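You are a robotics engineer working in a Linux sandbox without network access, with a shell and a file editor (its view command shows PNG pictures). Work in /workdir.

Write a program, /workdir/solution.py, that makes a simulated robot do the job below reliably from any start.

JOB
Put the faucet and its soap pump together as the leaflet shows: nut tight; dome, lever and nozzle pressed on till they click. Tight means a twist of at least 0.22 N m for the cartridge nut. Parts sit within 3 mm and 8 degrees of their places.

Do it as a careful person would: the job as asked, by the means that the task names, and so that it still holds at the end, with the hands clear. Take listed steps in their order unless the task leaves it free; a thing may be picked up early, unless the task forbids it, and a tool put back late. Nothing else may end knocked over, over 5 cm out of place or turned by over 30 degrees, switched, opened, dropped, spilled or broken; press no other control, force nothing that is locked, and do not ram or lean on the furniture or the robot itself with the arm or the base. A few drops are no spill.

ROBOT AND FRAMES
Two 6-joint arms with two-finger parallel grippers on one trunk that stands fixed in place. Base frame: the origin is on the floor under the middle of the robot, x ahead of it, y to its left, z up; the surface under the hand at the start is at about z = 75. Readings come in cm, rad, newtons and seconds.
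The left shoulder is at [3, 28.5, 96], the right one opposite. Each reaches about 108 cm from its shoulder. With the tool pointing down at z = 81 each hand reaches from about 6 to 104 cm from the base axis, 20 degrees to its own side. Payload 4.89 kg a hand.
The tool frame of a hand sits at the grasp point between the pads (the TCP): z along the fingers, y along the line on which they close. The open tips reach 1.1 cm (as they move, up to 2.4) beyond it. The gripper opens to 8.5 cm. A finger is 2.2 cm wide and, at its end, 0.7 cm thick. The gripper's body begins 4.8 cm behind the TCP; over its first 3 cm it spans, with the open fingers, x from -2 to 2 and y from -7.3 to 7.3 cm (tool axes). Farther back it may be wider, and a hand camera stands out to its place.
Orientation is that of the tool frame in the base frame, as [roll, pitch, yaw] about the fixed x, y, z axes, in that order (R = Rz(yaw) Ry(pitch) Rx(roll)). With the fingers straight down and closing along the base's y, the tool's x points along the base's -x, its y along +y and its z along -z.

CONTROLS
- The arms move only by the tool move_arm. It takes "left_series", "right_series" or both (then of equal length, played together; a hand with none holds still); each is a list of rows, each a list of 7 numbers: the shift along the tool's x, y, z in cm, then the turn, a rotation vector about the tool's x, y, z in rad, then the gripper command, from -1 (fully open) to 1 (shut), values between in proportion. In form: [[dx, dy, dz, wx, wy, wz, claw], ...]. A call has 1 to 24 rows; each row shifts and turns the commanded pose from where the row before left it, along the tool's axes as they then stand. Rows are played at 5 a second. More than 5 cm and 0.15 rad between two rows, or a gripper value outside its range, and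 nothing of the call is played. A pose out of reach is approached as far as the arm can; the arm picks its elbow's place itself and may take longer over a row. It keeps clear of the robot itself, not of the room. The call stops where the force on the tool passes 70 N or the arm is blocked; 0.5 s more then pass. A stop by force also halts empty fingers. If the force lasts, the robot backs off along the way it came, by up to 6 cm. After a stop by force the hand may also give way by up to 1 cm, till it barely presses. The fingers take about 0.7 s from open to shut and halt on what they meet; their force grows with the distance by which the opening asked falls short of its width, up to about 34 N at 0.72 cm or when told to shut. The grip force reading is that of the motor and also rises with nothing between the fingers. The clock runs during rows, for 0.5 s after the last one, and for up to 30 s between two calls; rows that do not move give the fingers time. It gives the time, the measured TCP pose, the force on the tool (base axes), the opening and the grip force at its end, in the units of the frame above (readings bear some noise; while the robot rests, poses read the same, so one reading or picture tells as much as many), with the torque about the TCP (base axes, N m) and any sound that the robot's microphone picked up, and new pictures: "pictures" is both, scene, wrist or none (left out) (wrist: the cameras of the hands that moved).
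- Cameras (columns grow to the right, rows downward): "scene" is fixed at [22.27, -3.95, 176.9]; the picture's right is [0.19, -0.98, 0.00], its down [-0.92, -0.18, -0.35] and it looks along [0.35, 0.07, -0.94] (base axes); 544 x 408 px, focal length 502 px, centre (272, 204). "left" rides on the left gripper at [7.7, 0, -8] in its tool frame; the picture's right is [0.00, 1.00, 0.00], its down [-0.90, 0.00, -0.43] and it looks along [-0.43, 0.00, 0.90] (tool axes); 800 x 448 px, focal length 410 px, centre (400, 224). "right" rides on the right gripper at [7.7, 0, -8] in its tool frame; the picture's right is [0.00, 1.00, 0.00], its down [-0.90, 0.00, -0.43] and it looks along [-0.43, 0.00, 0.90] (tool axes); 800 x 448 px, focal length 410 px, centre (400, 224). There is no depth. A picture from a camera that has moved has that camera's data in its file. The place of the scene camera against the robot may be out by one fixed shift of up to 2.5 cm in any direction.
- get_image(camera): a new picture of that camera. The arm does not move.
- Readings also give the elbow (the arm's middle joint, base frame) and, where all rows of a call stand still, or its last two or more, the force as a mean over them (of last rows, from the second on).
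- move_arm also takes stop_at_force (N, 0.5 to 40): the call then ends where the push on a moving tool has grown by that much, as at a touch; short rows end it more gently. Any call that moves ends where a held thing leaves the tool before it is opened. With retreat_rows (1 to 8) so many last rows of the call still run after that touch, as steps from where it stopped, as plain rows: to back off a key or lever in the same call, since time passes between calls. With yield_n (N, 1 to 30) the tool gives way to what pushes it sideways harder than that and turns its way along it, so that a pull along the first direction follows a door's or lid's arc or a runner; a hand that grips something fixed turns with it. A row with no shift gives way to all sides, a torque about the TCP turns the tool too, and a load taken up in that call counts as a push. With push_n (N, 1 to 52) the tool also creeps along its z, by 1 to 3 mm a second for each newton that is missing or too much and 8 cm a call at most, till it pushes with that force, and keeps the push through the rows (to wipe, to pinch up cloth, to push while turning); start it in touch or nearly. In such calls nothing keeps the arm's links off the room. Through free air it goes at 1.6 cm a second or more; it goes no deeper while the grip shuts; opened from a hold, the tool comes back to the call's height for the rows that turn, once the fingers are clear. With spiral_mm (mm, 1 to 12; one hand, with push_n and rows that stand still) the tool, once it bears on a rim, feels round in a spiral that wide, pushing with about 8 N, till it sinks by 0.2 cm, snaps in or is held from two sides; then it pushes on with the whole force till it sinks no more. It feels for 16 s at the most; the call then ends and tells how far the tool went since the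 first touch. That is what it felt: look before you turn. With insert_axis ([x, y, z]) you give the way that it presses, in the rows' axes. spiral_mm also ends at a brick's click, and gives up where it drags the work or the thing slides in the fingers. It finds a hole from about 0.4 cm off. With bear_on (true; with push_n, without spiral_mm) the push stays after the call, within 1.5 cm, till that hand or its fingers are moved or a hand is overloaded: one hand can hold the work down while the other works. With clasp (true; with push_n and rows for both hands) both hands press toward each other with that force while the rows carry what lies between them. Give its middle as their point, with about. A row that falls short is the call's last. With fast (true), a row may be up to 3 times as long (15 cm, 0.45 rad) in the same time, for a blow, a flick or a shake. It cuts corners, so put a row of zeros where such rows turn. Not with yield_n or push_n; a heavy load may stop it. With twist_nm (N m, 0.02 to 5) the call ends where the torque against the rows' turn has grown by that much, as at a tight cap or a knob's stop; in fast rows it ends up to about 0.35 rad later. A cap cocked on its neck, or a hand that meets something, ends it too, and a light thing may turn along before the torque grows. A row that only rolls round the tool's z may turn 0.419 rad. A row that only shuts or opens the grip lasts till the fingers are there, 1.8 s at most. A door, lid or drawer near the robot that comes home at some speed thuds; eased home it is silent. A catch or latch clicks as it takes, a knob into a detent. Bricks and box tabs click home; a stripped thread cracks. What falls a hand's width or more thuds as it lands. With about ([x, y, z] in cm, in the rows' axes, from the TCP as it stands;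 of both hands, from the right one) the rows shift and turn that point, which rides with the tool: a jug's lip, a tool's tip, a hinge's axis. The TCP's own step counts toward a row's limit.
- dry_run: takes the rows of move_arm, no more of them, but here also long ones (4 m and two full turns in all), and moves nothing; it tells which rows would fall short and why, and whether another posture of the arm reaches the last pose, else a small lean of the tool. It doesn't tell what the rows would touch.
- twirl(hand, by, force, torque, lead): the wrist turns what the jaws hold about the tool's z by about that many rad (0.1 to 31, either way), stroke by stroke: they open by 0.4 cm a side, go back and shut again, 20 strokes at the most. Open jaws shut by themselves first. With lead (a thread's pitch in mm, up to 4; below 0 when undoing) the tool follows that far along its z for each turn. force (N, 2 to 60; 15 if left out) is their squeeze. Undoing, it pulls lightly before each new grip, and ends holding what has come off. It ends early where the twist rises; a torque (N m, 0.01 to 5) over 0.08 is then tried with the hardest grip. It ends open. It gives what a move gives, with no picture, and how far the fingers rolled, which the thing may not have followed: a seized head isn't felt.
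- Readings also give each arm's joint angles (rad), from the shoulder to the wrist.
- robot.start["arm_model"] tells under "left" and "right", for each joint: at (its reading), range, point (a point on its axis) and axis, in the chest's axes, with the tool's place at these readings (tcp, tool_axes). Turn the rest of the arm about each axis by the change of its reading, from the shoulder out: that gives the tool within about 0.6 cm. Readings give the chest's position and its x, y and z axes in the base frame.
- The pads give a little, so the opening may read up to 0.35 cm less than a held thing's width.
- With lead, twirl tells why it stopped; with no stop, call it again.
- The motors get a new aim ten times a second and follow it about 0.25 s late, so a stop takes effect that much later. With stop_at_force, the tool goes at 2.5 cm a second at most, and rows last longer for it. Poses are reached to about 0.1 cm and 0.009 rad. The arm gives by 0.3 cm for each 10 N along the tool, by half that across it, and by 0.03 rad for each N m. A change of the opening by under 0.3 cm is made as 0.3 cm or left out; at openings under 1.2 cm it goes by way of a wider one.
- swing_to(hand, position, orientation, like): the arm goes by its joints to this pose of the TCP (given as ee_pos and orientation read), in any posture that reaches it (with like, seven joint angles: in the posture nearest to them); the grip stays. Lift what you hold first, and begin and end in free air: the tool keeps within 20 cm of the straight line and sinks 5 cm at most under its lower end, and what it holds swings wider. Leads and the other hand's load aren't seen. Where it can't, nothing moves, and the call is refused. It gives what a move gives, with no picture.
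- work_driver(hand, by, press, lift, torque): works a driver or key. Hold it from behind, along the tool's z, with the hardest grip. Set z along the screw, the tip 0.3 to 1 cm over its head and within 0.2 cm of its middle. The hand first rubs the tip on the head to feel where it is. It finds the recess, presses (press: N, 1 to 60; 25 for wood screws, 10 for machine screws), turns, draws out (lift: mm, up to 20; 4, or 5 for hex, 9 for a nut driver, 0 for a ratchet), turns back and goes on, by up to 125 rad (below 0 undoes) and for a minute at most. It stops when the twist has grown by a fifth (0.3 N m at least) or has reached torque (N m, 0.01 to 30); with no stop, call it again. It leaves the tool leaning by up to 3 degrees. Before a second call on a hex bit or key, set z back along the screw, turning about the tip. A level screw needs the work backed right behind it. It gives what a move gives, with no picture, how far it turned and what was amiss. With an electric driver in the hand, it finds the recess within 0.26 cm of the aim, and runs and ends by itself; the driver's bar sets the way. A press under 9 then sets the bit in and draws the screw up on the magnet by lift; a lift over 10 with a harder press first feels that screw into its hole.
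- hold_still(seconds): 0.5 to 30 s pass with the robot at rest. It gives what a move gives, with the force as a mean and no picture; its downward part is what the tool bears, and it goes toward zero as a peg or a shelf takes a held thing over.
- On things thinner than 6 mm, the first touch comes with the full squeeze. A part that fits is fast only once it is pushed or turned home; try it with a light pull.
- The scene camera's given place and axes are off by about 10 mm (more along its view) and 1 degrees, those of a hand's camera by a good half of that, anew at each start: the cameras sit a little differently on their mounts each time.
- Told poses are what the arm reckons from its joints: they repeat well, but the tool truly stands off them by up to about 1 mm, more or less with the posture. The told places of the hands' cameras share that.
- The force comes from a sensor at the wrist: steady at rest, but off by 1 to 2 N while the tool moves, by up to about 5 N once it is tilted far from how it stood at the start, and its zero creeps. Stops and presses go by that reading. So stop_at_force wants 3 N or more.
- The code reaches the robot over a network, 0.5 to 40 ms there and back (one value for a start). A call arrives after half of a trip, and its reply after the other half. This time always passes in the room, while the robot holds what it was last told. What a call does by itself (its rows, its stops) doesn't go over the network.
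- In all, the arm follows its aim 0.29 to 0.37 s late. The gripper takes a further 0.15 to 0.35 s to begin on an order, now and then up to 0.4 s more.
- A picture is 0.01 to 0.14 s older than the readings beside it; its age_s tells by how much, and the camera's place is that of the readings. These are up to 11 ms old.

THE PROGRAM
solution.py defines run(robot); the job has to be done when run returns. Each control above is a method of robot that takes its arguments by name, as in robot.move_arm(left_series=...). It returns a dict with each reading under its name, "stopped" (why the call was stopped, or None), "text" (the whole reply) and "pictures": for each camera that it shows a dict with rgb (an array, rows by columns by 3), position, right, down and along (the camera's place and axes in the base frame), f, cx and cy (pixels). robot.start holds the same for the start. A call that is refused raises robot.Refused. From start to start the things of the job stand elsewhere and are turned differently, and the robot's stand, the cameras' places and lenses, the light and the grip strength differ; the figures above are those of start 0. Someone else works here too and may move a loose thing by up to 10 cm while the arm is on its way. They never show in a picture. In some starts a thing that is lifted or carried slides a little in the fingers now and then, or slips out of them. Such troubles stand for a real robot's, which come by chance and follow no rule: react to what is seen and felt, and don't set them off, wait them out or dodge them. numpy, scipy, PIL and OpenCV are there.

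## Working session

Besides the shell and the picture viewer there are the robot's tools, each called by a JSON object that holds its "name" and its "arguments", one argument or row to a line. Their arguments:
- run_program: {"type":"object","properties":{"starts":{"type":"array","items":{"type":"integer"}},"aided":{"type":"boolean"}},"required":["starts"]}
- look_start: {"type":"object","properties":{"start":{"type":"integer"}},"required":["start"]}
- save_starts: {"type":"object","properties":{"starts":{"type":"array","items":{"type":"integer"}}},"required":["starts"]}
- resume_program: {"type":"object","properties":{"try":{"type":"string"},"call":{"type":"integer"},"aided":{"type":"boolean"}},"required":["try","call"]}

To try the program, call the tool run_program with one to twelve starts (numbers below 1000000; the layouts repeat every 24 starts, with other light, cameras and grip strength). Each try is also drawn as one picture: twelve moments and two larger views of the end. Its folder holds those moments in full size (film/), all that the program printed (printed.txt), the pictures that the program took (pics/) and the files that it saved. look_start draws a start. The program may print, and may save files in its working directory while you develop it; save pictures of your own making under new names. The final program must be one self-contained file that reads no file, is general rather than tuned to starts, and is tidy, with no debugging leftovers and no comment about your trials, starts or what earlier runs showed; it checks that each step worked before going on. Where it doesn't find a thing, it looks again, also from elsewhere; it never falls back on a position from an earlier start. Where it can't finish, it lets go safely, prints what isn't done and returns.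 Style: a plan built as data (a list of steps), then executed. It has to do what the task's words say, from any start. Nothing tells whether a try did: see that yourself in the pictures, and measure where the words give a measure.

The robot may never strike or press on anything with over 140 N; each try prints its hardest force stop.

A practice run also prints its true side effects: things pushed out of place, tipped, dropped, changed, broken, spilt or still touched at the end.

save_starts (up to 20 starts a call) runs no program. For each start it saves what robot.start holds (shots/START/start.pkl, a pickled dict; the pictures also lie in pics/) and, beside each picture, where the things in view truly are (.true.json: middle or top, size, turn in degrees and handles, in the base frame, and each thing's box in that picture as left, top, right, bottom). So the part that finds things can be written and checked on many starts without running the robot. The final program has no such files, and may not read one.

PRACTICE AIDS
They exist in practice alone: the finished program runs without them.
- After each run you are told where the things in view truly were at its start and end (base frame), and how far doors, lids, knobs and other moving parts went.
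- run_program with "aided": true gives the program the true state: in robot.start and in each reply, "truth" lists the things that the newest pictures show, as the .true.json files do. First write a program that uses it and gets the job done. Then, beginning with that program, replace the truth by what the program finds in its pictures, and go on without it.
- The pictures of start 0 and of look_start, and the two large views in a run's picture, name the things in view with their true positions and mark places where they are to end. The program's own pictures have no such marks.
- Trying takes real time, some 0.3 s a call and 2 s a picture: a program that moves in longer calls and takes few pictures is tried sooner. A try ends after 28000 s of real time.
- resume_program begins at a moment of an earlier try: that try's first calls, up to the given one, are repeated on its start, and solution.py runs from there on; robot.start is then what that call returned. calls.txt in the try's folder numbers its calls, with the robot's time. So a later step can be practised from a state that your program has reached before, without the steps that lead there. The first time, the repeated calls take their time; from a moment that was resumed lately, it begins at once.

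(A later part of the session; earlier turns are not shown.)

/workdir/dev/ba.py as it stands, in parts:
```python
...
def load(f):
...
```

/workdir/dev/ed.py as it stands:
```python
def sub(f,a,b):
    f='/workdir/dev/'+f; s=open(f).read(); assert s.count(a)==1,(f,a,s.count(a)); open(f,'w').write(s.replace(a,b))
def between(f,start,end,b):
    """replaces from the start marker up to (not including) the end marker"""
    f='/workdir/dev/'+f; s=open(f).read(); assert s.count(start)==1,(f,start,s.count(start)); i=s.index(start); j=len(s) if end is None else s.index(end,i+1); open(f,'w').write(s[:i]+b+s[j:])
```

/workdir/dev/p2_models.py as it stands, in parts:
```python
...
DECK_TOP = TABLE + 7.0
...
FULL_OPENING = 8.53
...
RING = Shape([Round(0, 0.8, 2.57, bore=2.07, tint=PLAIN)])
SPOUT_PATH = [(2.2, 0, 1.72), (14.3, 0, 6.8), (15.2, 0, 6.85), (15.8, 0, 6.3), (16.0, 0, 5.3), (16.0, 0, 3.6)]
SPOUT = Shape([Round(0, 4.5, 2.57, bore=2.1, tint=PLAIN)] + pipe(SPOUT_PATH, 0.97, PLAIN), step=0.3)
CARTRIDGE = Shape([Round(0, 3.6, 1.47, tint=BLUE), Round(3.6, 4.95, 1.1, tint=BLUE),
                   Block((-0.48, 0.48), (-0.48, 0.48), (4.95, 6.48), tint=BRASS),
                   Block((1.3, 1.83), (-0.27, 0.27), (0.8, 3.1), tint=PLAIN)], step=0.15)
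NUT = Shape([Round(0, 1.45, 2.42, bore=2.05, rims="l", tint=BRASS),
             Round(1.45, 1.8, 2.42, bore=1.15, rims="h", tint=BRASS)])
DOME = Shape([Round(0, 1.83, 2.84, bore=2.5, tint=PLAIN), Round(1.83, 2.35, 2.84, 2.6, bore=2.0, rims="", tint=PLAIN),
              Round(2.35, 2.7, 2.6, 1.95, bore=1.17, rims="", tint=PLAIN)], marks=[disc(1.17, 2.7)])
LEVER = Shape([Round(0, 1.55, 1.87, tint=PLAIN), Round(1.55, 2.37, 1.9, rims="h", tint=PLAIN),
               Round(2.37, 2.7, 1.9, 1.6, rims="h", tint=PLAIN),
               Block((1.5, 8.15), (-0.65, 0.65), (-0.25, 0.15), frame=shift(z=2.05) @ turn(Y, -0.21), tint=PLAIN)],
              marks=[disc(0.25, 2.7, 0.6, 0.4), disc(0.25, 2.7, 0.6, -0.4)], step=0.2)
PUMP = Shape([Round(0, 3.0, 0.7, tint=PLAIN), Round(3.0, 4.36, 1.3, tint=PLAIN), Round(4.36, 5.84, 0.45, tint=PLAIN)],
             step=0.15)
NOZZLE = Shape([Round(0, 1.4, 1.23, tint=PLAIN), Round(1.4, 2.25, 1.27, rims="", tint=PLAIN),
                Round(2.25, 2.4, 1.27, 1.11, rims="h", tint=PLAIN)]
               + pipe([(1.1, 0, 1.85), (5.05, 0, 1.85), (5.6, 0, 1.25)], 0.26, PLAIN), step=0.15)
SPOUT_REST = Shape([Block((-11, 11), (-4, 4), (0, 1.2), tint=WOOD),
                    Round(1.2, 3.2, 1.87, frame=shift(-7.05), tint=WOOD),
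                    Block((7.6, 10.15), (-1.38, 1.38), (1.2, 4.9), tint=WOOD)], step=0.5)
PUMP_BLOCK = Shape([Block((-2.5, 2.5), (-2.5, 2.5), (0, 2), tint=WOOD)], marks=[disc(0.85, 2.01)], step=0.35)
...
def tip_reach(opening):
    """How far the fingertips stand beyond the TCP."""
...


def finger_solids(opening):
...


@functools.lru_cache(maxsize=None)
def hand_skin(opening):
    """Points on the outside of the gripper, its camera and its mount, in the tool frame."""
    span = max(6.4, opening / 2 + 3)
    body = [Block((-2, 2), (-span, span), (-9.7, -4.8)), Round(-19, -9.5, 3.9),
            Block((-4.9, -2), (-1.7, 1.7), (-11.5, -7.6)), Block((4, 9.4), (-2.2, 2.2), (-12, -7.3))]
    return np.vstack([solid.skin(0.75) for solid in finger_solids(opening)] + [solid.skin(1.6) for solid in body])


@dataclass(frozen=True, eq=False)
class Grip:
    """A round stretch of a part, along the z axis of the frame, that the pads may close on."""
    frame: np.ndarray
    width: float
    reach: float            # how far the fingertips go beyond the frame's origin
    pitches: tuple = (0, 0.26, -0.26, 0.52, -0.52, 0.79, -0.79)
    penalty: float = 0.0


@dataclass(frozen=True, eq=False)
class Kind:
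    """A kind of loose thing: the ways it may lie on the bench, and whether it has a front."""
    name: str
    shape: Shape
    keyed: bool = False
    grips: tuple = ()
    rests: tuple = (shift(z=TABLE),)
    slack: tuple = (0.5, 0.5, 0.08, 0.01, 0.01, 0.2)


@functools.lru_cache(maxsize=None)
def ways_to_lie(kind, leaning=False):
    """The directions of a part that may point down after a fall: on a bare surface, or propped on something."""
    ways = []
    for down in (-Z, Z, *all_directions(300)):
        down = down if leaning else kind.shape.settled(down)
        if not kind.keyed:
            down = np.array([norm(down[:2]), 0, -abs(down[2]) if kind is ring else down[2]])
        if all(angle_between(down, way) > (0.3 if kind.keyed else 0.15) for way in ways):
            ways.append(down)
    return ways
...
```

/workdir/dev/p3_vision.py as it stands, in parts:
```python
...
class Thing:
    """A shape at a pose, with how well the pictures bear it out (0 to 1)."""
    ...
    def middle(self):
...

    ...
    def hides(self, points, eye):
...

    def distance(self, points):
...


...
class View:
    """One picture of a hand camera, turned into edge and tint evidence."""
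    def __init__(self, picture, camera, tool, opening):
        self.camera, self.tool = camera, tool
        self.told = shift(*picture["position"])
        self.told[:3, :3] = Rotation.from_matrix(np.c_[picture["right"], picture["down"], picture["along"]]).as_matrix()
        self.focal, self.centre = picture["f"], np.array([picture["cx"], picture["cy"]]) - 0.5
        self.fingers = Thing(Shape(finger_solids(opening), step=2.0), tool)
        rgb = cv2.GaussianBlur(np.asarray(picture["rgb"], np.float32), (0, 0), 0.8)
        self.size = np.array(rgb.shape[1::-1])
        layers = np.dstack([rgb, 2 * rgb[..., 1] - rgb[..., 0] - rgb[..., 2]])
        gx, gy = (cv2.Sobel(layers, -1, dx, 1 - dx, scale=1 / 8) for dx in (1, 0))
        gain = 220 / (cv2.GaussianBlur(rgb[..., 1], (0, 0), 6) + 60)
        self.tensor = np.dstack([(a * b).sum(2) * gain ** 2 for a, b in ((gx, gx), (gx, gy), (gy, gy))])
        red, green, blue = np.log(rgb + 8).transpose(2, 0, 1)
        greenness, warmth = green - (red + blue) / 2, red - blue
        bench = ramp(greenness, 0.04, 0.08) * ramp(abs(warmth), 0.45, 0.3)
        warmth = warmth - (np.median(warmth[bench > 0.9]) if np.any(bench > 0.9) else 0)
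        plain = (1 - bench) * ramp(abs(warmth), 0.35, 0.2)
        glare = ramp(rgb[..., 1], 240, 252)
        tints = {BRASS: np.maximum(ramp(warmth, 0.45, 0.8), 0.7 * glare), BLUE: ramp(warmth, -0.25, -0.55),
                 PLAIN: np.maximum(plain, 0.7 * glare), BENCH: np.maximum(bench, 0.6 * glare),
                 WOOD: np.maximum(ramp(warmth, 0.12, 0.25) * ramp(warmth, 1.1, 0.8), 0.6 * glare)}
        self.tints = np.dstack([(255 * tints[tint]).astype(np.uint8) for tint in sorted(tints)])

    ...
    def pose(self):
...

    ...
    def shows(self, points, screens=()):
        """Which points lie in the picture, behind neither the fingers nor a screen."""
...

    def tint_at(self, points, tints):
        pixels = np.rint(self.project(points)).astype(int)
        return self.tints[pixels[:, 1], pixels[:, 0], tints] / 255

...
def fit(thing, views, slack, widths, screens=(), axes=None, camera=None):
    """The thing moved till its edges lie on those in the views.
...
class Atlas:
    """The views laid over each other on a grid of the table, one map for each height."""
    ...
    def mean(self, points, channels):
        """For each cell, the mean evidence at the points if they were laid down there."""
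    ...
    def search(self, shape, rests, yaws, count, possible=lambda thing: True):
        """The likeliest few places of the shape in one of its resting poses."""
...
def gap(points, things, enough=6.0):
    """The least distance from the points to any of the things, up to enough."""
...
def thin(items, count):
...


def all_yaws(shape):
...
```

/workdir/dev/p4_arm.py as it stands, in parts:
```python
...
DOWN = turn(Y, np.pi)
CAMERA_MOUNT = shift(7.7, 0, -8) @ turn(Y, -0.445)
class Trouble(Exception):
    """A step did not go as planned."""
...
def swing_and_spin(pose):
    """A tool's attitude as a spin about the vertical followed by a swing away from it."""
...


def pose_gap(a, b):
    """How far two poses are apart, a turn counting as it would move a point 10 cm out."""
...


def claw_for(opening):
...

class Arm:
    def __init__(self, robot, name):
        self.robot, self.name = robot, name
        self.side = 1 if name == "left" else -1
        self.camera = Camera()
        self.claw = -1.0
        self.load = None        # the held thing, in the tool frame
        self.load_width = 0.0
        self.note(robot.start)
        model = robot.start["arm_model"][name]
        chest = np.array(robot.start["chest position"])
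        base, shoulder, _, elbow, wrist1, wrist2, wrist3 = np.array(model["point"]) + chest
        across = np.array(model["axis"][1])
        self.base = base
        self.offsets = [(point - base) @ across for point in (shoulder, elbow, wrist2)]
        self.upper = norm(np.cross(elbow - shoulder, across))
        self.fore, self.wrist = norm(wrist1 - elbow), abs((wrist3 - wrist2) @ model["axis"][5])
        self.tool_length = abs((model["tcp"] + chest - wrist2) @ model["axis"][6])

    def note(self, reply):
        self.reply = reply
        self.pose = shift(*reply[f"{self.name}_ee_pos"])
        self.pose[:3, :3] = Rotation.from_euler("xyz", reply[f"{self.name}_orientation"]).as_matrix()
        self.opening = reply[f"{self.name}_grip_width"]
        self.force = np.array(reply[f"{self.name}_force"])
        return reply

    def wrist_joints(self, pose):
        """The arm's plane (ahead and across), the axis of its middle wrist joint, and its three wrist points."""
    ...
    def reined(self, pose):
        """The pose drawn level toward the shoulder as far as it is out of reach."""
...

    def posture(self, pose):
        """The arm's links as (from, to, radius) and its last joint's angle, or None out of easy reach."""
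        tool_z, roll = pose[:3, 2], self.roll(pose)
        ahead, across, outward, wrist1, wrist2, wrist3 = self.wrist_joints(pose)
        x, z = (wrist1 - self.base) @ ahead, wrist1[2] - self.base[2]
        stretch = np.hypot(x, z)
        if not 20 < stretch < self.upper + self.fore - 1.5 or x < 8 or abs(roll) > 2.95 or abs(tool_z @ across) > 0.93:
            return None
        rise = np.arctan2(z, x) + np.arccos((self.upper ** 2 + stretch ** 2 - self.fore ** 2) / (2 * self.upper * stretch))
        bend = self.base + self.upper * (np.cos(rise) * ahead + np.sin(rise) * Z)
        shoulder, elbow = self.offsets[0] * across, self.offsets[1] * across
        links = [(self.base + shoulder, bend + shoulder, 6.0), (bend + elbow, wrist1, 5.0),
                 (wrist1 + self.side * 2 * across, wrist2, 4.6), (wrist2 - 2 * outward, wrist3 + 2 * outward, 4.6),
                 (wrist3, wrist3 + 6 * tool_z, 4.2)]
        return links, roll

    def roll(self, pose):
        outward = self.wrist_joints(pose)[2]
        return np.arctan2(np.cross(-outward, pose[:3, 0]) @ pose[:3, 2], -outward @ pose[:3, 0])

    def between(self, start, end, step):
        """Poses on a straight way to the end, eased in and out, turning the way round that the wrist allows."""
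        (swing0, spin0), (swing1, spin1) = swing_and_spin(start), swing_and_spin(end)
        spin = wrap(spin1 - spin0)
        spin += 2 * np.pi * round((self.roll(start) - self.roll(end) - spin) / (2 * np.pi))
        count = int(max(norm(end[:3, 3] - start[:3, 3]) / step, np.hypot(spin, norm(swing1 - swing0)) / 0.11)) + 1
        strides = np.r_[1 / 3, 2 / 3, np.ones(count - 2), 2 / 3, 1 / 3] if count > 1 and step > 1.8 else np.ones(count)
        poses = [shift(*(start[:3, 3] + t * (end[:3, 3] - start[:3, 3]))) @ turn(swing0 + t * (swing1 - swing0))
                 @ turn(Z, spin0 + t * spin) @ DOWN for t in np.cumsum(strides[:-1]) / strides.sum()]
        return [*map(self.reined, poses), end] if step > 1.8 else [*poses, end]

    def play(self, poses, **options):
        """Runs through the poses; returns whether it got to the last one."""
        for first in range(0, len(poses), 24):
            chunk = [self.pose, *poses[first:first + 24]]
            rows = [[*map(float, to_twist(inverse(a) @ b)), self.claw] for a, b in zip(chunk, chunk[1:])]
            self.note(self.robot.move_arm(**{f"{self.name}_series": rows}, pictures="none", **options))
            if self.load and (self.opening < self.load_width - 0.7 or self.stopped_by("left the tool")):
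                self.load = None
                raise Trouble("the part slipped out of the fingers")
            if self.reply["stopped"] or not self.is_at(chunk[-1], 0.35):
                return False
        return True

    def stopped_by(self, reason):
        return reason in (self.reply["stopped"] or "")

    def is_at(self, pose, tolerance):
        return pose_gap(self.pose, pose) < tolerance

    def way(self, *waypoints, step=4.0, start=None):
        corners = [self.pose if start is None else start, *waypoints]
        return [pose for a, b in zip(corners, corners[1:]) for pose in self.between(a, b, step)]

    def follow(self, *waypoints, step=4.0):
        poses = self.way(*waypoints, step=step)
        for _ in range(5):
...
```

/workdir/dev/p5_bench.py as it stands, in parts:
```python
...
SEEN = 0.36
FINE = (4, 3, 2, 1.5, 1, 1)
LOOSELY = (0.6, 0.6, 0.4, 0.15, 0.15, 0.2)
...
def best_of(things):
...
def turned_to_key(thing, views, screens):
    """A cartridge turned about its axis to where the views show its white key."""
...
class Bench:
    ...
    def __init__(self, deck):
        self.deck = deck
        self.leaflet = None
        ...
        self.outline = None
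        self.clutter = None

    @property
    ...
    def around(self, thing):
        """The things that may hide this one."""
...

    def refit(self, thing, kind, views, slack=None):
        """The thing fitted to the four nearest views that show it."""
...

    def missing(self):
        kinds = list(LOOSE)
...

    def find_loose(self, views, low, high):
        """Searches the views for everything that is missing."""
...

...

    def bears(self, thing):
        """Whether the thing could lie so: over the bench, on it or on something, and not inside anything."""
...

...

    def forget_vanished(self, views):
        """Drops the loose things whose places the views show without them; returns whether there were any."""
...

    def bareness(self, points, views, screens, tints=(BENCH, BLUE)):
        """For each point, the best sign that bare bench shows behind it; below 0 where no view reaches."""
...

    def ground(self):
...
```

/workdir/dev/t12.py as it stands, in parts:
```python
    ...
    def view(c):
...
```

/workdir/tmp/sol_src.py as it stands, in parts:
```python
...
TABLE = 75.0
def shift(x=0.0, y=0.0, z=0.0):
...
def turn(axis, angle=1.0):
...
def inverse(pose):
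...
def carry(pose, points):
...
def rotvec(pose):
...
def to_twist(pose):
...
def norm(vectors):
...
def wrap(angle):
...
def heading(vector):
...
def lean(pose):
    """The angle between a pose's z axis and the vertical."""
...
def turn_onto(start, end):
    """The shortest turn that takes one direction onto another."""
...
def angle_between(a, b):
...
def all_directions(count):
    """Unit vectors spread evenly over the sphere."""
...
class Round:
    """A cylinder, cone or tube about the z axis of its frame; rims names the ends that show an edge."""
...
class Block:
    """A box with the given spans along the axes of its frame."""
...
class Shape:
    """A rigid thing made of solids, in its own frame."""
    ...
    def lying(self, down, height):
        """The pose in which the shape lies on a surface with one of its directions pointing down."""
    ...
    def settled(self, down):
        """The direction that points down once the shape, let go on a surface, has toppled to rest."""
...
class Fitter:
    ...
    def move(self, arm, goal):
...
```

```bash
cd /workdir/dev; mkdir -p old; cp p[0-9]_*.py old/; python - <<'E'
from ed import *
between('p2_models.py','@functools.lru_cache(maxsize=None)\ndef hand_skin',None,'''@functools.lru_cache(maxsize=None)
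def fingers(opening):
    return Shape(finger_solids(opening), step=2.0)


@functools.lru_cache(maxsize=None)
def hand_skin(opening):
    """Points on the outside of the gripper, its camera and its mount, in the tool frame."""
    span = max(6.4, opening / 2 + 3)
    body = [Block((-2, 2), (-span, span), (-9.7, -4.8)), Round(-19, -9.5, 3.9),
            Block((-4.9, -2), (-1.7, 1.7), (-11.5, -7.6)), Block((4, 9.4), (-2.2, 2.2), (-12, -7.3))]
    return np.vstack([solid.skin(0.75) for solid in finger_solids(opening)] + [solid.skin(1.6) for solid in body])


@dataclass(frozen=True, eq=False)
class Grip:
    """A stretch of a part, along the z axis of the frame, that the pads may close on."""
    frame: np.ndarray
    width: float
    reach: float            # how far the fingertips go beyond the frame's origin
    flat: bool = False      # whether the pads have to close along the frame's y axis


@dataclass(frozen=True, eq=False)
class Kind:
    """A kind of loose thing. It is fitted by its first grip; the others serve to move and right it."""
    name: str
    shape: Shape
    keyed: bool = False     # whether it has a front
    grips: tuple = ()
    slant: float = 0.53     # how far the fingers may slant against its axis while it is fitted
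    rests: tuple = (shift(z=TABLE),)
    slack: tuple = (0.5, 0.5, 0.08, 0.01, 0.01, 0.2)


SPOUT_RESTS = (*(shift(z=TABLE + z) @ turn(Y, dip) for dip, z in ((0, 1.2), (0.18, 0.45), (0.26, 0.66), (0.33, 2.0))),
               *(shift(z=TABLE + 2.5) @ turn(Y, 0.085) @ turn(X, roll) for roll in (np.pi / 2, -np.pi / 2)))
TUBE = shift(*SPOUT_PATH[0]) @ turn(Y, 1.173)
HANDLE = shift(z=2.0) @ turn(Y, np.pi / 2 - 0.21)

spout_rest = Kind("spout rest", SPOUT_REST, keyed=True)
pump_block = Kind("pump block", PUMP_BLOCK, keyed=True)
spout = Kind("spout", SPOUT, True,
             (Grip(shift(z=2.9), 5.15, 1.6), *(Grip(TUBE @ shift(z=along), 1.95, 0.8) for along in (3.8, 6.5, 9.5))),
             rests=SPOUT_RESTS, slack=(0.7, 0.7, 0.5, 0.1, 0.1, 0.1))
nut = Kind("cartridge nut", NUT, False, (Grip(shift(z=0.9), 4.85, 0.6),))
cartridge = Kind("cartridge", CARTRIDGE, True,
                 (Grip(shift(z=4.3), 2.2, 0.45), Grip(shift(z=2.4), 2.95, 0.6), Grip(shift(z=4.65), 2.2, 0.3)), slant=0.3)
ring = Kind("bearing ring", RING, False, (Grip(shift(z=0.4), 5.15, 0.26),))
dome = Kind("dome", DOME, False, (Grip(shift(z=1.1), 5.7, 0.7),))
lever = Kind("lever", LEVER, True, (Grip(shift(z=1.3), 3.8, 0.8), Grip(HANDLE @ shift(z=3.9), 1.3, 0.5, True),
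                                    Grip(HANDLE @ shift(z=3.9) @ turn(Z, np.pi / 2), 0.4, 0.5, True)))
pump = Kind("soap pump", PUMP, False, (Grip(shift(z=3.7), 2.6, 0.45),), slant=1.06)
nozzle = Kind("nozzle", NOZZLE, True,
              (Grip(shift(z=1.2), 2.55, 0.8), Grip(shift(2.9, 0, 1.85) @ turn(Y, np.pi / 2), 0.52, 0.45)))
LOOSE = (spout_rest, pump_block, spout, nut, cartridge, ring, ring, dome, lever, pump, nozzle)


@functools.lru_cache(maxsize=None)
def ways_to_lie(kind, leaning=False):
    """The directions of a part that may point down after a fall: on a bare surface, or propped on something."""
    ways = []
    for down in (-Z, Z, *all_directions(300)):
        down = down if leaning else kind.shape.settled(down)
        if not kind.keyed:
            down = np.array([norm(down[:2]), 0, -abs(down[2]) if kind is ring else down[2]])
        if all(angle_between(down, way) > (0.3 if kind.keyed else 0.15) for way in ways):
            ways.append(down)
    return ways


def right_way_up(thing):
    """A ring is the same either way up."""
    if thing.shape is RING and thing.pose[2, 2] < 0:
        return Thing(RING, thing.pose @ shift(z=0.8) @ turn(X, np.pi), thing.score)
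    return thing
''')
sub('p2_models.py','''

def right_way_up(thing):
    """A ring is the same either way up."""
    if thing.shape is RING and thing.pose[2, 2] < 0:
        return Thing(RING, thing.pose @ shift(z=0.8) @ turn(X, np.pi), thing.score)
    return thing
''','')
sub('p3_vision.py','Thing(Shape(finger_solids(opening), step=2.0), tool)','Thing(fingers(round(opening, 1)), tool)')
sub('p3_vision.py','''    def tint_at(''','''    def share_of(self, thing, screens=()):
        return self.shows(thin(thing.skin, 40), screens).mean()

    def tint_at(''')

between('p4_arm.py','    def posture(self, pose):',None,'''    def roll(self, pose):
        """The angle of the arm's last joint."""
        outward = self.wrist_joints(pose)[2]
        return np.arctan2(np.cross(-outward, pose[:3, 0]) @ pose[:3, 2], -outward @ pose[:3, 0])

    def reaches(self, pose):
        """Whether the pose lies well within what the joints allow."""
        ahead, across, _, wrist1, _, _ = self.wrist_joints(pose)
        x, z = (wrist1 - self.base) @ ahead, wrist1[2] - self.base[2]
        return (20 < np.hypot(x, z) < self.upper + self.fore - 1.5 and x > 8
                and abs(self.roll(pose)) < 2.95 and abs(pose[:3, 2] @ across) < 0.9)

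    def links(self, pose):
        """Points along the arm's links, with the radius at each."""
        ahead, across, outward, wrist1, wrist2, wrist3 = self.wrist_joints(pose)
        x, z = (wrist1 - self.base) @ ahead, wrist1[2] - self.base[2]
        cosine = (self.upper ** 2 + x * x + z * z - self.fore ** 2) / (2 * self.upper * np.hypot(x, z))
        rise = np.arctan2(z, x) + np.arccos(np.clip(cosine, -1, 1))
        bend = self.base + self.upper * (np.cos(rise) * ahead + np.sin(rise) * Z)
        shoulder, elbow = self.offsets[0] * across, self.offsets[1] * across
        links = [(self.base + shoulder, bend + shoulder, 6.0), (bend + elbow, wrist1, 5.0),
                 (wrist1 + self.side * 2 * across, wrist2, 4.6), (wrist2 - 2 * outward, wrist3 + 2 * outward, 4.6),
                 (wrist3, wrist3 + 6 * pose[:3, 2], 4.2)]
        points = [np.linspace(a, b, 2 + int(norm(b - a) / 4)) for a, b, _ in links]
        return np.vstack(points), np.repeat([radius for _, _, radius in links], list(map(len, points)))

    def between(self, start, end, step):
        """Poses on a straight way to the end, turning the way round that the wrist allows."""
        (swing0, spin0), (swing1, spin1) = swing_and_spin(start), swing_and_spin(end)
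        spin = wrap(spin1 - spin0)
        spin += 2 * np.pi * round((self.roll(start) - self.roll(end) - spin) / (2 * np.pi))
        count = int(max(norm(end[:3, 3] - start[:3, 3]) / step, np.hypot(spin, norm(swing1 - swing0)) / 0.11) + 0.98)
        return [*(shift(*(start[:3, 3] + t * (end[:3, 3] - start[:3, 3]))) @ turn(swing0 + t * (swing1 - swing0))
                  @ turn(Z, spin0 + t * spin) @ DOWN for t in np.arange(1, count) / max(count, 1)), end]

    def way(self, *waypoints, step):
        corners = [self.pose, *waypoints]
        return [pose for a, b in zip(corners, corners[1:]) for pose in self.between(a, b, step)]

    def is_at(self, pose, tolerance):
        return pose_gap(self.pose, pose) < tolerance

    def stopped_by(self, reason):
        return reason in (self.reply["stopped"] or "")

    def play(self, poses, **options):
        """Runs through the poses; returns whether it got to the last one."""
        for first in range(0, len(poses), 24):
            chunk = [self.pose, *poses[first:first + 24]]
            rows = [[*map(float, to_twist(inverse(a) @ b)), self.claw] for a, b in zip(chunk, chunk[1:])]
            self.note(self.robot.move_arm(**{f"{self.name}_series": rows}, pictures="none", **options))
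            if self.load and (self.opening < self.load_width - 0.8 or self.stopped_by("left the tool")):
                self.load = None
                raise Trouble("the part slipped out of the fingers")
            if self.reply["stopped"] or not self.is_at(chunk[-1], 0.35):
                return False
        return True

    def follow(self, *waypoints, step=4.0):
        poses = self.way(*waypoints, step=step)
        for _ in range(6):
            if self.play(poses + poses[-1:]):
                return
            if self.reply["stopped"] and not self.stopped_by("left the tool"):
                break
            nearest = np.argmin([pose_gap(self.pose, pose) for pose in poses])
            poses = self.way(poses[nearest], step=step) + poses[nearest + 1:]
        raise Trouble(f"the {self.name} arm did not get through: {self.reply['stopped'] or 'it fell short'}")

    def feel(self, goal, force=5.0):
        """Moves slowly toward the goal; returns how far short of it a touch ended the move."""
        for _ in range(3):
            poses = self.way(goal, step=0.45)
            if self.play(poses + poses[-1:], stop_at_force=force) or self.reply["stopped"]:
                break
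        return norm(goal[:3, 3] - self.pose[:3, 3]) if self.reply["stopped"] else 0.0

    def press(self, force, **options):
        """Pushes straight down."""
        self.play([self.pose] * 12, push_n=force, insert_axis=list(map(float, -self.pose[2, :3])), **options)

    def twirl(self, angle, torque):
        """Turns the nut between the fingers; returns whether it came to bear that torque."""
        self.note(self.robot.twirl(hand=self.name, by=angle, torque=torque, lead=float(np.copysign(2, angle)), force=25))
        self.claw = claw_for(self.opening)
        return self.stopped_by("rose to the torque")

    def set_opening(self, opening):
        self.claw = claw_for(opening)
        self.play([self.pose])

    def release(self):
        self.load = None
        self.set_opening(self.opening + 0.9)

    def back_off(self, distance):
        self.follow(self.reined(self.pose @ shift(z=-distance)), step=1.6)

    def look(self):
        reply = self.robot.get_image(camera=self.name)
        return View(reply["pictures"][self.name], self.camera, self.pose, self.opening)
''')
sub('p4_arm.py','''        self.load_width = 0.0
''','''        self.load_width = 0.0
        self.clicks = 0
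''')
sub('p4_arm.py','''        self.force = np.array(reply[f"{self.name}_force"])
        return reply
''','''        self.clicks += "snap" in str(reply.get("heard"))
''')

between('p5_bench.py','    def refit(self','    def missing','''    def refit(self, thing, kind, views, slack):
        """The thing fitted to the four nearest views that show it."""
        screens = self.around(thing)
        shares = {view: view.share_of(thing, screens) for view in views}
        near = sorted((view for view in views if shares[view] > 0.3),
                      key=lambda view: norm(view.eye - thing.middle) / shares[view])[:4]
        if not near:
            return Thing(thing.shape, thing.pose)
        if kind is cartridge:
            thing = turned_to_key(fit(thing, near, slack, FINE[:3], screens), views, screens)
        widths = FINE if min(norm(view.eye - thing.middle) for view in near) > 34 else (7, 6, 5, *FINE)
        return fit(thing, near, slack, widths, screens)

''')
between('p5_bench.py','    def find_loose(self','    def bears','''    def find_standing(self, kinds, views, low, high):
        """Searches the views for things of these kinds that lie as they were laid out."""
        atlas = Atlas(views, low, high, self.fixed)
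        for kind in kinds:
            places = atlas.search(kind.shape, kind.rests, all_yaws(kind.shape) if kind.keyed else [0], 5, self.bears)
            found = best_of(self.refit(place, kind, views, kind.slack) for place in places)
            if found and found.score > SEEN and self.bears(found):
                self.loose[found] = kind

    def find_fallen(self, kind, views, low, high, leaning=False):
        """The likely poses of a part that may lie any way up, on the bench or on something else."""
        atlas = Atlas(views, low, high, self.fixed)
        heights = (TABLE, DECK_TOP) if leaning else (TABLE, TABLE + 1.2, DECK_TOP)
        rests = [kind.shape.lying(down, height) for down in ways_to_lie(kind, leaning) for height in heights]
        places = atlas.search(kind.shape, rests, all_yaws(kind.shape), 16, self.bears)
        return list(filter(self.bears, (self.refit(place, kind, views, LOOSELY) for place in places)))

''')
between('p5_bench.py','    def forget_vanished(self','    def bareness','''    def update(self, old, new):
        if old in self.loose:
            self.loose[new] = self.loose.pop(old)
        else:
            self.fitted[self.fitted.index(old)] = new

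    def forget(self, thing):
        self.loose.pop(thing, None)

    def forget_vanished(self, views):
        """Drops the loose things whose places the views show without them; returns whether there were any."""
        gone = []
        for thing, kind in self.loose.items():
            screens = self.around(thing)
            clear = [view for view in views if view.share_of(thing, screens) > 0.6]
            if clear and fit(thing, clear, 0.3 * np.array(kind.slack), FINE[:3], screens).score < 0.2:
                gone.append(thing)
        for thing in gone:
            self.forget(thing)
        return bool(gone)

''')
sub('p5_bench.py','        self.clutter = None\n','        self.clutter = cKDTree(np.zeros((1, 3)))\n')
E
cat > p6_planner.py <<'E'


# ------------------------------------------------------------------------------------- planning

APPROACH = 7.0
SPINS = np.arange(-12, 12) * np.pi / 12
STEEPEST = 1.0          # how far the fingers may slant from the vertical


@dataclass(eq=False)
class Grasp:
    """One way to take a thing and to bring it to a goal."""
    arm: Arm
    thing: Thing
    kind: Kind
    grip: Grip
    hold: np.ndarray        # the tool's pose in the thing's frame
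    opening: float
    goals: Callable         # for a hold, the poses that would do as pairs of cost and pose, cheapest first
    cost: float
    goal: np.ndarray = None
    slide: np.ndarray = None


def cheapest(*options):
    return min(options, key=lambda option: option[0])


def crowding(clearance):
    return 3 * np.exp(min((0.2 - clearance) / 0.25, 6))


def hand_at(tool, opening):
    return carry(tool, hand_skin(round(opening, 1)))


def above_table(tool, opening):
    """The tool pose raised as far as it takes to keep the hand off the table."""
    return shift(z=max(0, TABLE + 0.12 - hand_at(tool, opening)[:, 2].min())) @ tool


def fits_around(shape, hold, grip, opening):
    """Whether the hand gets round the shape and its pads close on nothing but the grip."""
    skin = carry(inverse(hold), shape.skin)
    return (fingers(round(grip.width, 1)).distance(skin).min() > -0.12
            and fingers(round(opening, 1)).distance(skin).min() > 0.15
            and shape.distance(hand_at(hold, opening)).min() > 0.15)


def holds(thing, kind, fitting):
    """The ways to put the pads on the thing, each with the cost of being awkward."""
    for rank, grip in enumerate(kind.grips[:1] if fitting else kind.grips):
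        frame = thing.pose @ grip.frame
        spins = (0, np.pi) if grip.flat else SPINS + heading(frame[2]) * (norm(frame[2, :2]) > 0.3)
        for spin, pitch in itertools.product(spins, SPINS[abs(SPINS) < (kind.slant if fitting else 4)]):
            tool = frame @ turn(Z, spin) @ DOWN @ turn(Y, pitch) @ shift(z=grip.reach - tip_reach(grip.width))
            slant = lean(tool @ DOWN)
            if slant > STEEPEST:
                continue
            raised = above_table(tool, grip.width)
            rise, hold = raised[2, 3] - tool[2, 3], inverse(thing.pose) @ raised
            cost = 1.5 * slant + 6 * max(0, slant - 0.8) + 3 * rise + 0.5 * rank
            if fitting:
                cost += 4 * abs(pitch) + kind.keyed * 1.2 * (1 - hold[0, 0])
            for spare, narrow in ((1.4, 0), (0.7, 1.5)):
                if rise < min(grip.reach + 0.05, 0.7) and above_table(raised, grip.width + spare)[2, 3] < raised[2, 3] + 0.1:
                    yield cost + narrow, grip, hold, grip.width + spare


def attitude_to_set_down(kind, hold, opening):
    """The cost and pose of the best way to let a part go on the table so that it ends as upright as may be."""
    shape, axis, hand = kind.shape, hold[:3, 2], hand_at(hold, opening)
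    best = np.inf, None
    for rest in ways_to_lie(kind):
        if not kind.keyed:
            rest = carry(turn(Z, heading(axis)), rest)
        toward = rotvec(turn_onto(rest, axis))
        for tip in np.arange(0, min(norm(toward), 0.85) + 1e-6, 0.14):
            down, beyond = (carry(turn(toward / (norm(toward) + 1e-9), angle), rest) for angle in (tip, tip + 0.15))
            if tip and angle_between(shape.settled(beyond), rest) > 0.3:
                break
            slant, fall = angle_between(down, axis), max(0, (hand @ down).max() - (shape.skin @ down).max() + 0.1)
            if slant < STEEPEST and fall < 0.6:
                cost = 5 * angle_between(rest, -Z) + 3 * tip + 1.5 * slant + 6 * max(0, slant - 0.8) + 3 * fall
                best = cheapest(best, (cost, shape.lying(down, TABLE + fall)))
    return best


class Planner:
    def __init__(self, bench, arms):
        self.bench, self.arms = bench, arms

    def arm_clearance(self, arm, tool):
        """How far the arm's links stay from everything."""
        points, radii = arm.links(tool)
        gaps = [points[:, 2] - TABLE, self.bench.clutter.query(points, distance_upper_bound=10)[0]]
        gaps += [thing.distance(points) for thing in self.bench.others()
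                 if norm(points - thing.middle).min() < thing.shape.reach + 10]
        return (np.min(gaps, axis=0) - radii).min()

    def clutter_gap(self, points):
        low = points[points[:, 2] < TABLE + 14]
        return self.bench.clutter.query(low, distance_upper_bound=3.4)[0].min(initial=3.4) - 0.4

    def is_free(self, arm, tool):
        hand = hand_at(tool, arm.opening)
        return (arm.reaches(tool) and self.arm_clearance(arm, tool) > 2
                and min(gap(hand, self.bench.others()), self.clutter_gap(hand)) > 2)

    def hand_cost(self, tool, opening, others):
        """How crowded it is for the hand at the pose and on its way down to there."""
        poses = [shift(z=up) @ tool @ shift(z=-back) for back, up in ((0, 0), (2.5, 0), (5, 0), (APPROACH, 0), (APPROACH, 5))]
        points = np.vstack([hand_at(pose, opening) for pose in poses])
        return crowding(gap(points, others, 2)) + min(crowding(self.clutter_gap(points)), 8)

    def reach_cost(self, arm, tool):
        poses = tool, tool @ shift(z=-APPROACH)
        if not all(map(arm.reaches, poses)):
            return np.inf
        roll = abs(arm.roll(tool))
        return (crowding(min(self.arm_clearance(arm, pose) for pose in poses) - 1.5)
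                + 0.1 * roll + 2 * max(0, roll - 2.5) + 0.02 * norm(tool[:2, 3] - arm.base[:2]))

    def hidden_cost(self, thing, tool):
        """How much of the thing is hidden from the hand's camera on the way in."""
        skin, cost = thin(thing.skin, 30), 0.0
        for back, weight in ((APPROACH, 3), (0, 1.5)):
            eye = (tool @ shift(z=-back) @ CAMERA_MOUNT)[:3, 3]
            cost += weight * np.mean(np.any([other.hides(skin, eye) for other in self.bench.around(thing)], axis=0))
        return cost

    def place(self, arm, start, hold, opening, goals, bar=60):
        """The cost and pose of the best goal for a thing that is held so, by a tool that comes from start."""
        best, others = (bar, None), self.bench.others()
        for cost, goal in itertools.islice(goals(hold), 150):
            if cost + 1.5 >= best[0]:
                break
            tool = goal @ hold
            cost += self.reach_cost(arm, tool) + 0.2 * abs(arm.roll(tool) - arm.roll(start))
            if cost < best[0]:
                best = cheapest(best, (cost + self.hand_cost(tool @ shift(z=-1.0), opening, others), goal))
        return best

    def exits(self, thing):
        """The sideways shifts after which the thing lifts clear, as (cost, shift, way), cheapest first."""
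        others, skin = self.bench.others(thing), thing.skin
        snug = min(gap(skin, others, 1), 0.25)
        found = []
        for length, angle in [(0, 0), *itertools.product((0.7, 1.5, 2.5, 4, 6), SPINS[::2])]:
            if found and 0.4 * length > found[0][0] + 1:
                break
            slide = length * turn(Z, angle)[:3, 0]
            way = [slide * share + 0.3 * Z for share in (0.3, 0.6, 1) if length] + [slide + z * Z for z in range(1, 14)]
            clearance = gap(np.vstack([skin + offset for offset in way]), others, 2) + 0.25 - snug
            found = sorted([*found, (0.4 * length + crowding(clearance), slide, way)], key=lambda option: option[0])
        return found

    def way_out(self, grasp, exits):
        """The cost and the sideways shift of the best exit for hand and thing together."""
        others, hand = self.bench.others(grasp.thing), hand_at(grasp.thing.pose @ grasp.hold, grasp.grip.width)
        best = np.inf, np.zeros(3)
        for cost, slide, way in exits:
            if cost >= best[0]:
                break
            cost += crowding(gap(np.vstack([hand + offset for offset in way[::2]]), others, 2) + 0.3)
            best = cheapest(best, (cost, slide))
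        return best

    def choose(self, things, kind, goals, fitting=False, lifting=True):
        """The cheapest way to take one of the things and bring it to one of the goals, or None."""
        best, bar = None, 60
        exits = {thing: self.exits(thing) if lifting else [(0, np.zeros(3), [np.zeros(3)])] for thing in things}
        options = [(cost + exits[thing][0][0], *option, thing) for thing in things for cost, *option in holds(thing, kind, fitting)]
        for least, grip, hold, opening, thing in sorted(options, key=lambda option: option[0]):
            tool = thing.pose @ hold
            if least + 2.5 >= bar or not fits_around(thing.shape, hold, grip, opening):
                continue
            goal_cost = next(iter(goals(hold)), (np.inf,))[0] + 1.5
            reach = {arm: least + self.reach_cost(arm, tool) for arm in self.arms if least + goal_cost + 1 < bar}
            if min(reach.values(), default=np.inf) + goal_cost >= bar:
                continue
            crowd = self.hand_cost(tool, opening, self.bench.others(thing)) + self.hidden_cost(thing, tool)
            for arm in self.arms:
                grasp = Grasp(arm, thing, kind, grip, hold, opening, goals, reach[arm] + crowd)
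                cost, grasp.goal = self.place(arm, tool, hold, grip.width + 0.8, goals, bar - grasp.cost)
                if grasp.goal is not None:
                    extra, grasp.slide = self.way_out(grasp, exits[thing])
                    grasp.cost += cost + extra - exits[thing][0][0]
                    if grasp.cost < bar:
                        best, bar = grasp, grasp.cost
        return best

    def resting_places(self, thing, kind, keep_clear=()):
        """Goals on the bare bench, near the thing and with room for the hand all round."""
        bench = self.bench
        taken = cKDTree(np.vstack([other.skin[:, :2] for other in (*bench.others(thing), *keep_clear)]
                                  + [bench.clutter.data[:, :2]]))
        spots = np.array([spot[:2] for spot in bench.ground()[::6, ::6].reshape(-1, 3) if bench.holds(spot, 7)])
        rooms = taken.query(spots)[0]
        costs = 0.06 * norm(spots - thing.middle[:2]) + 0.5 * np.maximum(0, min(kind.shape.reach + 5, 11) - rooms)
        ranked = [(costs[i], spots[i]) for i in np.argsort(costs) if rooms[i] > 4.5][:40]

        def goals(hold):
            cost, attitude = attitude_to_set_down(kind, hold, kind.grips[0].width)
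            if attitude is None:
                return
            attitude = shift(*-carry(attitude, kind.shape.middle)[:2]) @ attitude
            for (extra, spot), yaw in itertools.product(ranked, SPINS[::2]):
                goal = shift(*spot) @ turn(Z, yaw) @ attitude
                skin = carry(goal, thin(kind.shape.skin, 40))
                if taken.query(skin[:, :2])[0].min() > 2.5 and all(bench.holds(point, 3) for point in skin[::5]):
                    yield cost + extra, goal
        return goals

    def terrain(self, margin):
        """A function that tells by how much some points have to rise to pass over everything."""
        def cells(points):
            return tuple(np.clip(np.rint(2 * points[:, :2] + (0, 200)).astype(int), 0, (279, 399)).T)

        tops = np.vstack([self.bench.clutter.data, *(thing.skin for thing in self.bench.others())])
        heights = np.full((280, 400), TABLE, np.float32)
        np.maximum.at(heights, cells(tops), tops[:, 2])
        heights = cv2.dilate(heights, cv2.getStructuringElement(cv2.MORPH_ELLIPSE, (2 * round(2 * margin) + 1,) * 2))
        return lambda points: (heights[cells(points)] + margin - points[:, 2]).max()

    def route(self, arm, goal, step):
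        """Waypoints to the goal that pass over everything; a part is carried as low as that allows."""
        lack = self.terrain(1.5 if arm.load else 3.0)
        body = hand_skin(round(max(arm.opening, (1 - arm.claw) * FULL_OPENING / 2), 1))
        poses = [arm.pose, *arm.way(goal, step=step)]
        heights = np.array([pose[2, 3] for pose in poses])
        if arm.load:
            body = np.vstack([body, arm.load.skin])
            heights[1:-1] = heights.min()

        def at(pose, height):
            return arm.reined(shift(z=height - pose[2, 3]) @ pose)

        def passing_height(pose, height):
            while height < 128:
                short = lack(carry(at(pose, height), body))
                if short < 0.05 and self.arm_clearance(arm, at(pose, height)) > 1:
                    return height
                height += short if short >= 0.05 else 1.0
            raise Trouble(f"there is no clear way for the {arm.name} arm")

        for spread in (3, 1):
            heights = ndimage.maximum_filter1d(list(map(passing_height, poses, heights)), spread)
            heights = np.minimum(np.maximum.accumulate(heights), np.maximum.accumulate(heights[::-1])[::-1])
        return [*map(at, poses, heights), goal]
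E
grep -h twirl ../runs/013_start{1,5,11,12}/dev.txt | cut -c1-420; grep -h "fit PUMP .*in deck \[.* 1[01]\..* -1\." ../runs/013_start{1,5,11}/dev.txt | cut -c1-120
```

```text
[151] twirl r 0 {'hand': 'right', 'by': 25.0, 'torque': 0.33, 'lead': 2.0, 'force': 25} pos [56.53, 3.46, 91.75] F [0.2, 0.0, -1.3] w 7.29 0.0 fingers rolled: 18.326 / strokes: 7
[152] twirl r 0 {'hand': 'right', 'by': 25.0, 'torque': 0.33, 'lead': 2.0, 'force': 25} pos [56.54, 3.47, 91.76] F [0.0, 0.0, -0.3] w 7.29 0.1 fingers rolled: 0.663 / strokes: 2 / stopped: the twist at the wrist rose to the torque asked for
[134] twirl r 0 {'hand': 'right', 'by': 25.0, 'torque': 0.33, 'lead': 2.0, 'force': 25} pos [61.48, 8.51, 91.59] F [-0.3, -0.1, -0.1] w 7.32 0.1 fingers rolled: 18.326 / strokes: 7
[135] twirl r 0 {'hand': 'right', 'by': 25.0, 'torque': 0.33, 'lead': 2.0, 'force': 25} pos [61.49, 8.52, 91.57] F [0.0, 0.2, -0.4] w 7.28 0.2 fingers rolled: 0.716 / strokes: 2 / stopped: the twist at the wrist rose to the torque asked for
[138] twirl r 0 {'hand': 'right', 'by': 25.0, 'torque': 0.33, 'lead': 2.0, 'force': 25} pos [56.48, 3.55, 91.7] F [-0.4, 0.4, -0.2] w 7.2 0.1 fingers rolled: 18.326 / strokes: 7
[139] twirl r 0 {'hand': 'right', 'by': 25.0, 'torque': 0.33, 'lead': 2.0, 'force': 25} pos [56.48, 3.53, 91.61] F [0.5, 1.3, 1.0] w 7.09 0.0 fingers rolled: 0.681 / strokes: 2 / stopped: the twist at the wrist rose to the torque asked for
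[151] twirl r 0 {'hand': 'right', 'by': 25.0, 'torque': 0.33, 'lead': 2.0, 'force': 25} pos [56.49, 3.53, 91.73] F [-0.6, 1.6, 0.2] w 7.21 0.1 fingers rolled: 18.326 / strokes: 7
[152] twirl r 0 {'hand': 'right', 'by': 25.0, 'torque': 0.33, 'lead': 2.0, 'force': 25} pos [56.48, 3.51, 91.73] F [-0.7, 0.4, -0.6] w 7.07 0.1 fingers rolled: 0.681 / strokes: 2 / stopped: the twist at the wrist rose to the torque asked for
[209]   fit PUMP 0.77 moved [-0.07  0.01 -0.04] [ 0.8  0.3 -0. ] in deck [ 0.06 10.95 -1.84]
[209]   fit PUMP 0.76 moved [-0.14  0.03 -0.44] [0.6 0.  0. ] in deck [ 0.11 10.91 -1.64]
[191]   fit PUMP 0.68 moved [-0.06  0.04 -0.06] [-0.2  0.8  0. ] in deck [ 0.04 10.94 -1.86]
[191]   fit PUMP 0.66 moved [-0.13  0.03 -0.44] [-0.3  0.4 -0. ] in deck [ 0.1  10.91 -1.64]
[198]   fit PUMP 0.6 moved [-0.01 -0.09  0.06] [ 0.1  0.9 -0. ] in deck [ 0.05 11.07 -1.74]
[198]   fit PUMP 0.59 moved [-0.09 -0.09 -0.27] [ 0.   0.6 -0. ] in deck [ 0.13 11.04 -1.47]
```

```bash
cd /workdir; ls; ls dev dev/old; cat build.sh; wc -l dev/p*.py
```

```text
__pycache__
build.sh
dev
pics
runs
shots
solution.py
start0
tmp
dev:
ba.py
collect.py
drops.py
ed.py
lib0.py
m1.py
m2.py
m3.py
m4.py
meas.py
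mont.py
old
p1_geom.py
p2_models.py
p3_vision.py
p4_arm.py
p5_bench.py
p6_planner.py
p7_fitter.py
p8_plan.py
raw.py
rec.py
replay.py
show.py
slips.py
stub.py
summ.py
t1.py
t10.py
t11.py
t12.py
t2.py
t3.py
t4.py
t5.py
t6.py
t7.py
t8.py
t9.py
tri.py
util.py

dev/old:
p1_geom.py
p2_models.py
p3_vision.py
p4_arm.py
p5_bench.py
p6_planner.py
p7_fitter.py
p8_plan.py
#!/bin/sh
# dev build: ./build.sh ; final build: ./build.sh final
cd /workdir; if [ "$1" = final ]; then cat dev/p[0-9]_*.py > solution.py; else cat dev/p[0-9]_*.py dev/rec.py > solution.py; fi; python -m py_compile solution.py
  241 dev/p1_geom.py
  132 dev/p2_models.py
  306 dev/p3_vision.py
  181 dev/p4_arm.py
  171 dev/p5_bench.py
  250 dev/p6_planner.py
  371 dev/p7_fitter.py
   37 dev/p8_plan.py
 1689 total
```

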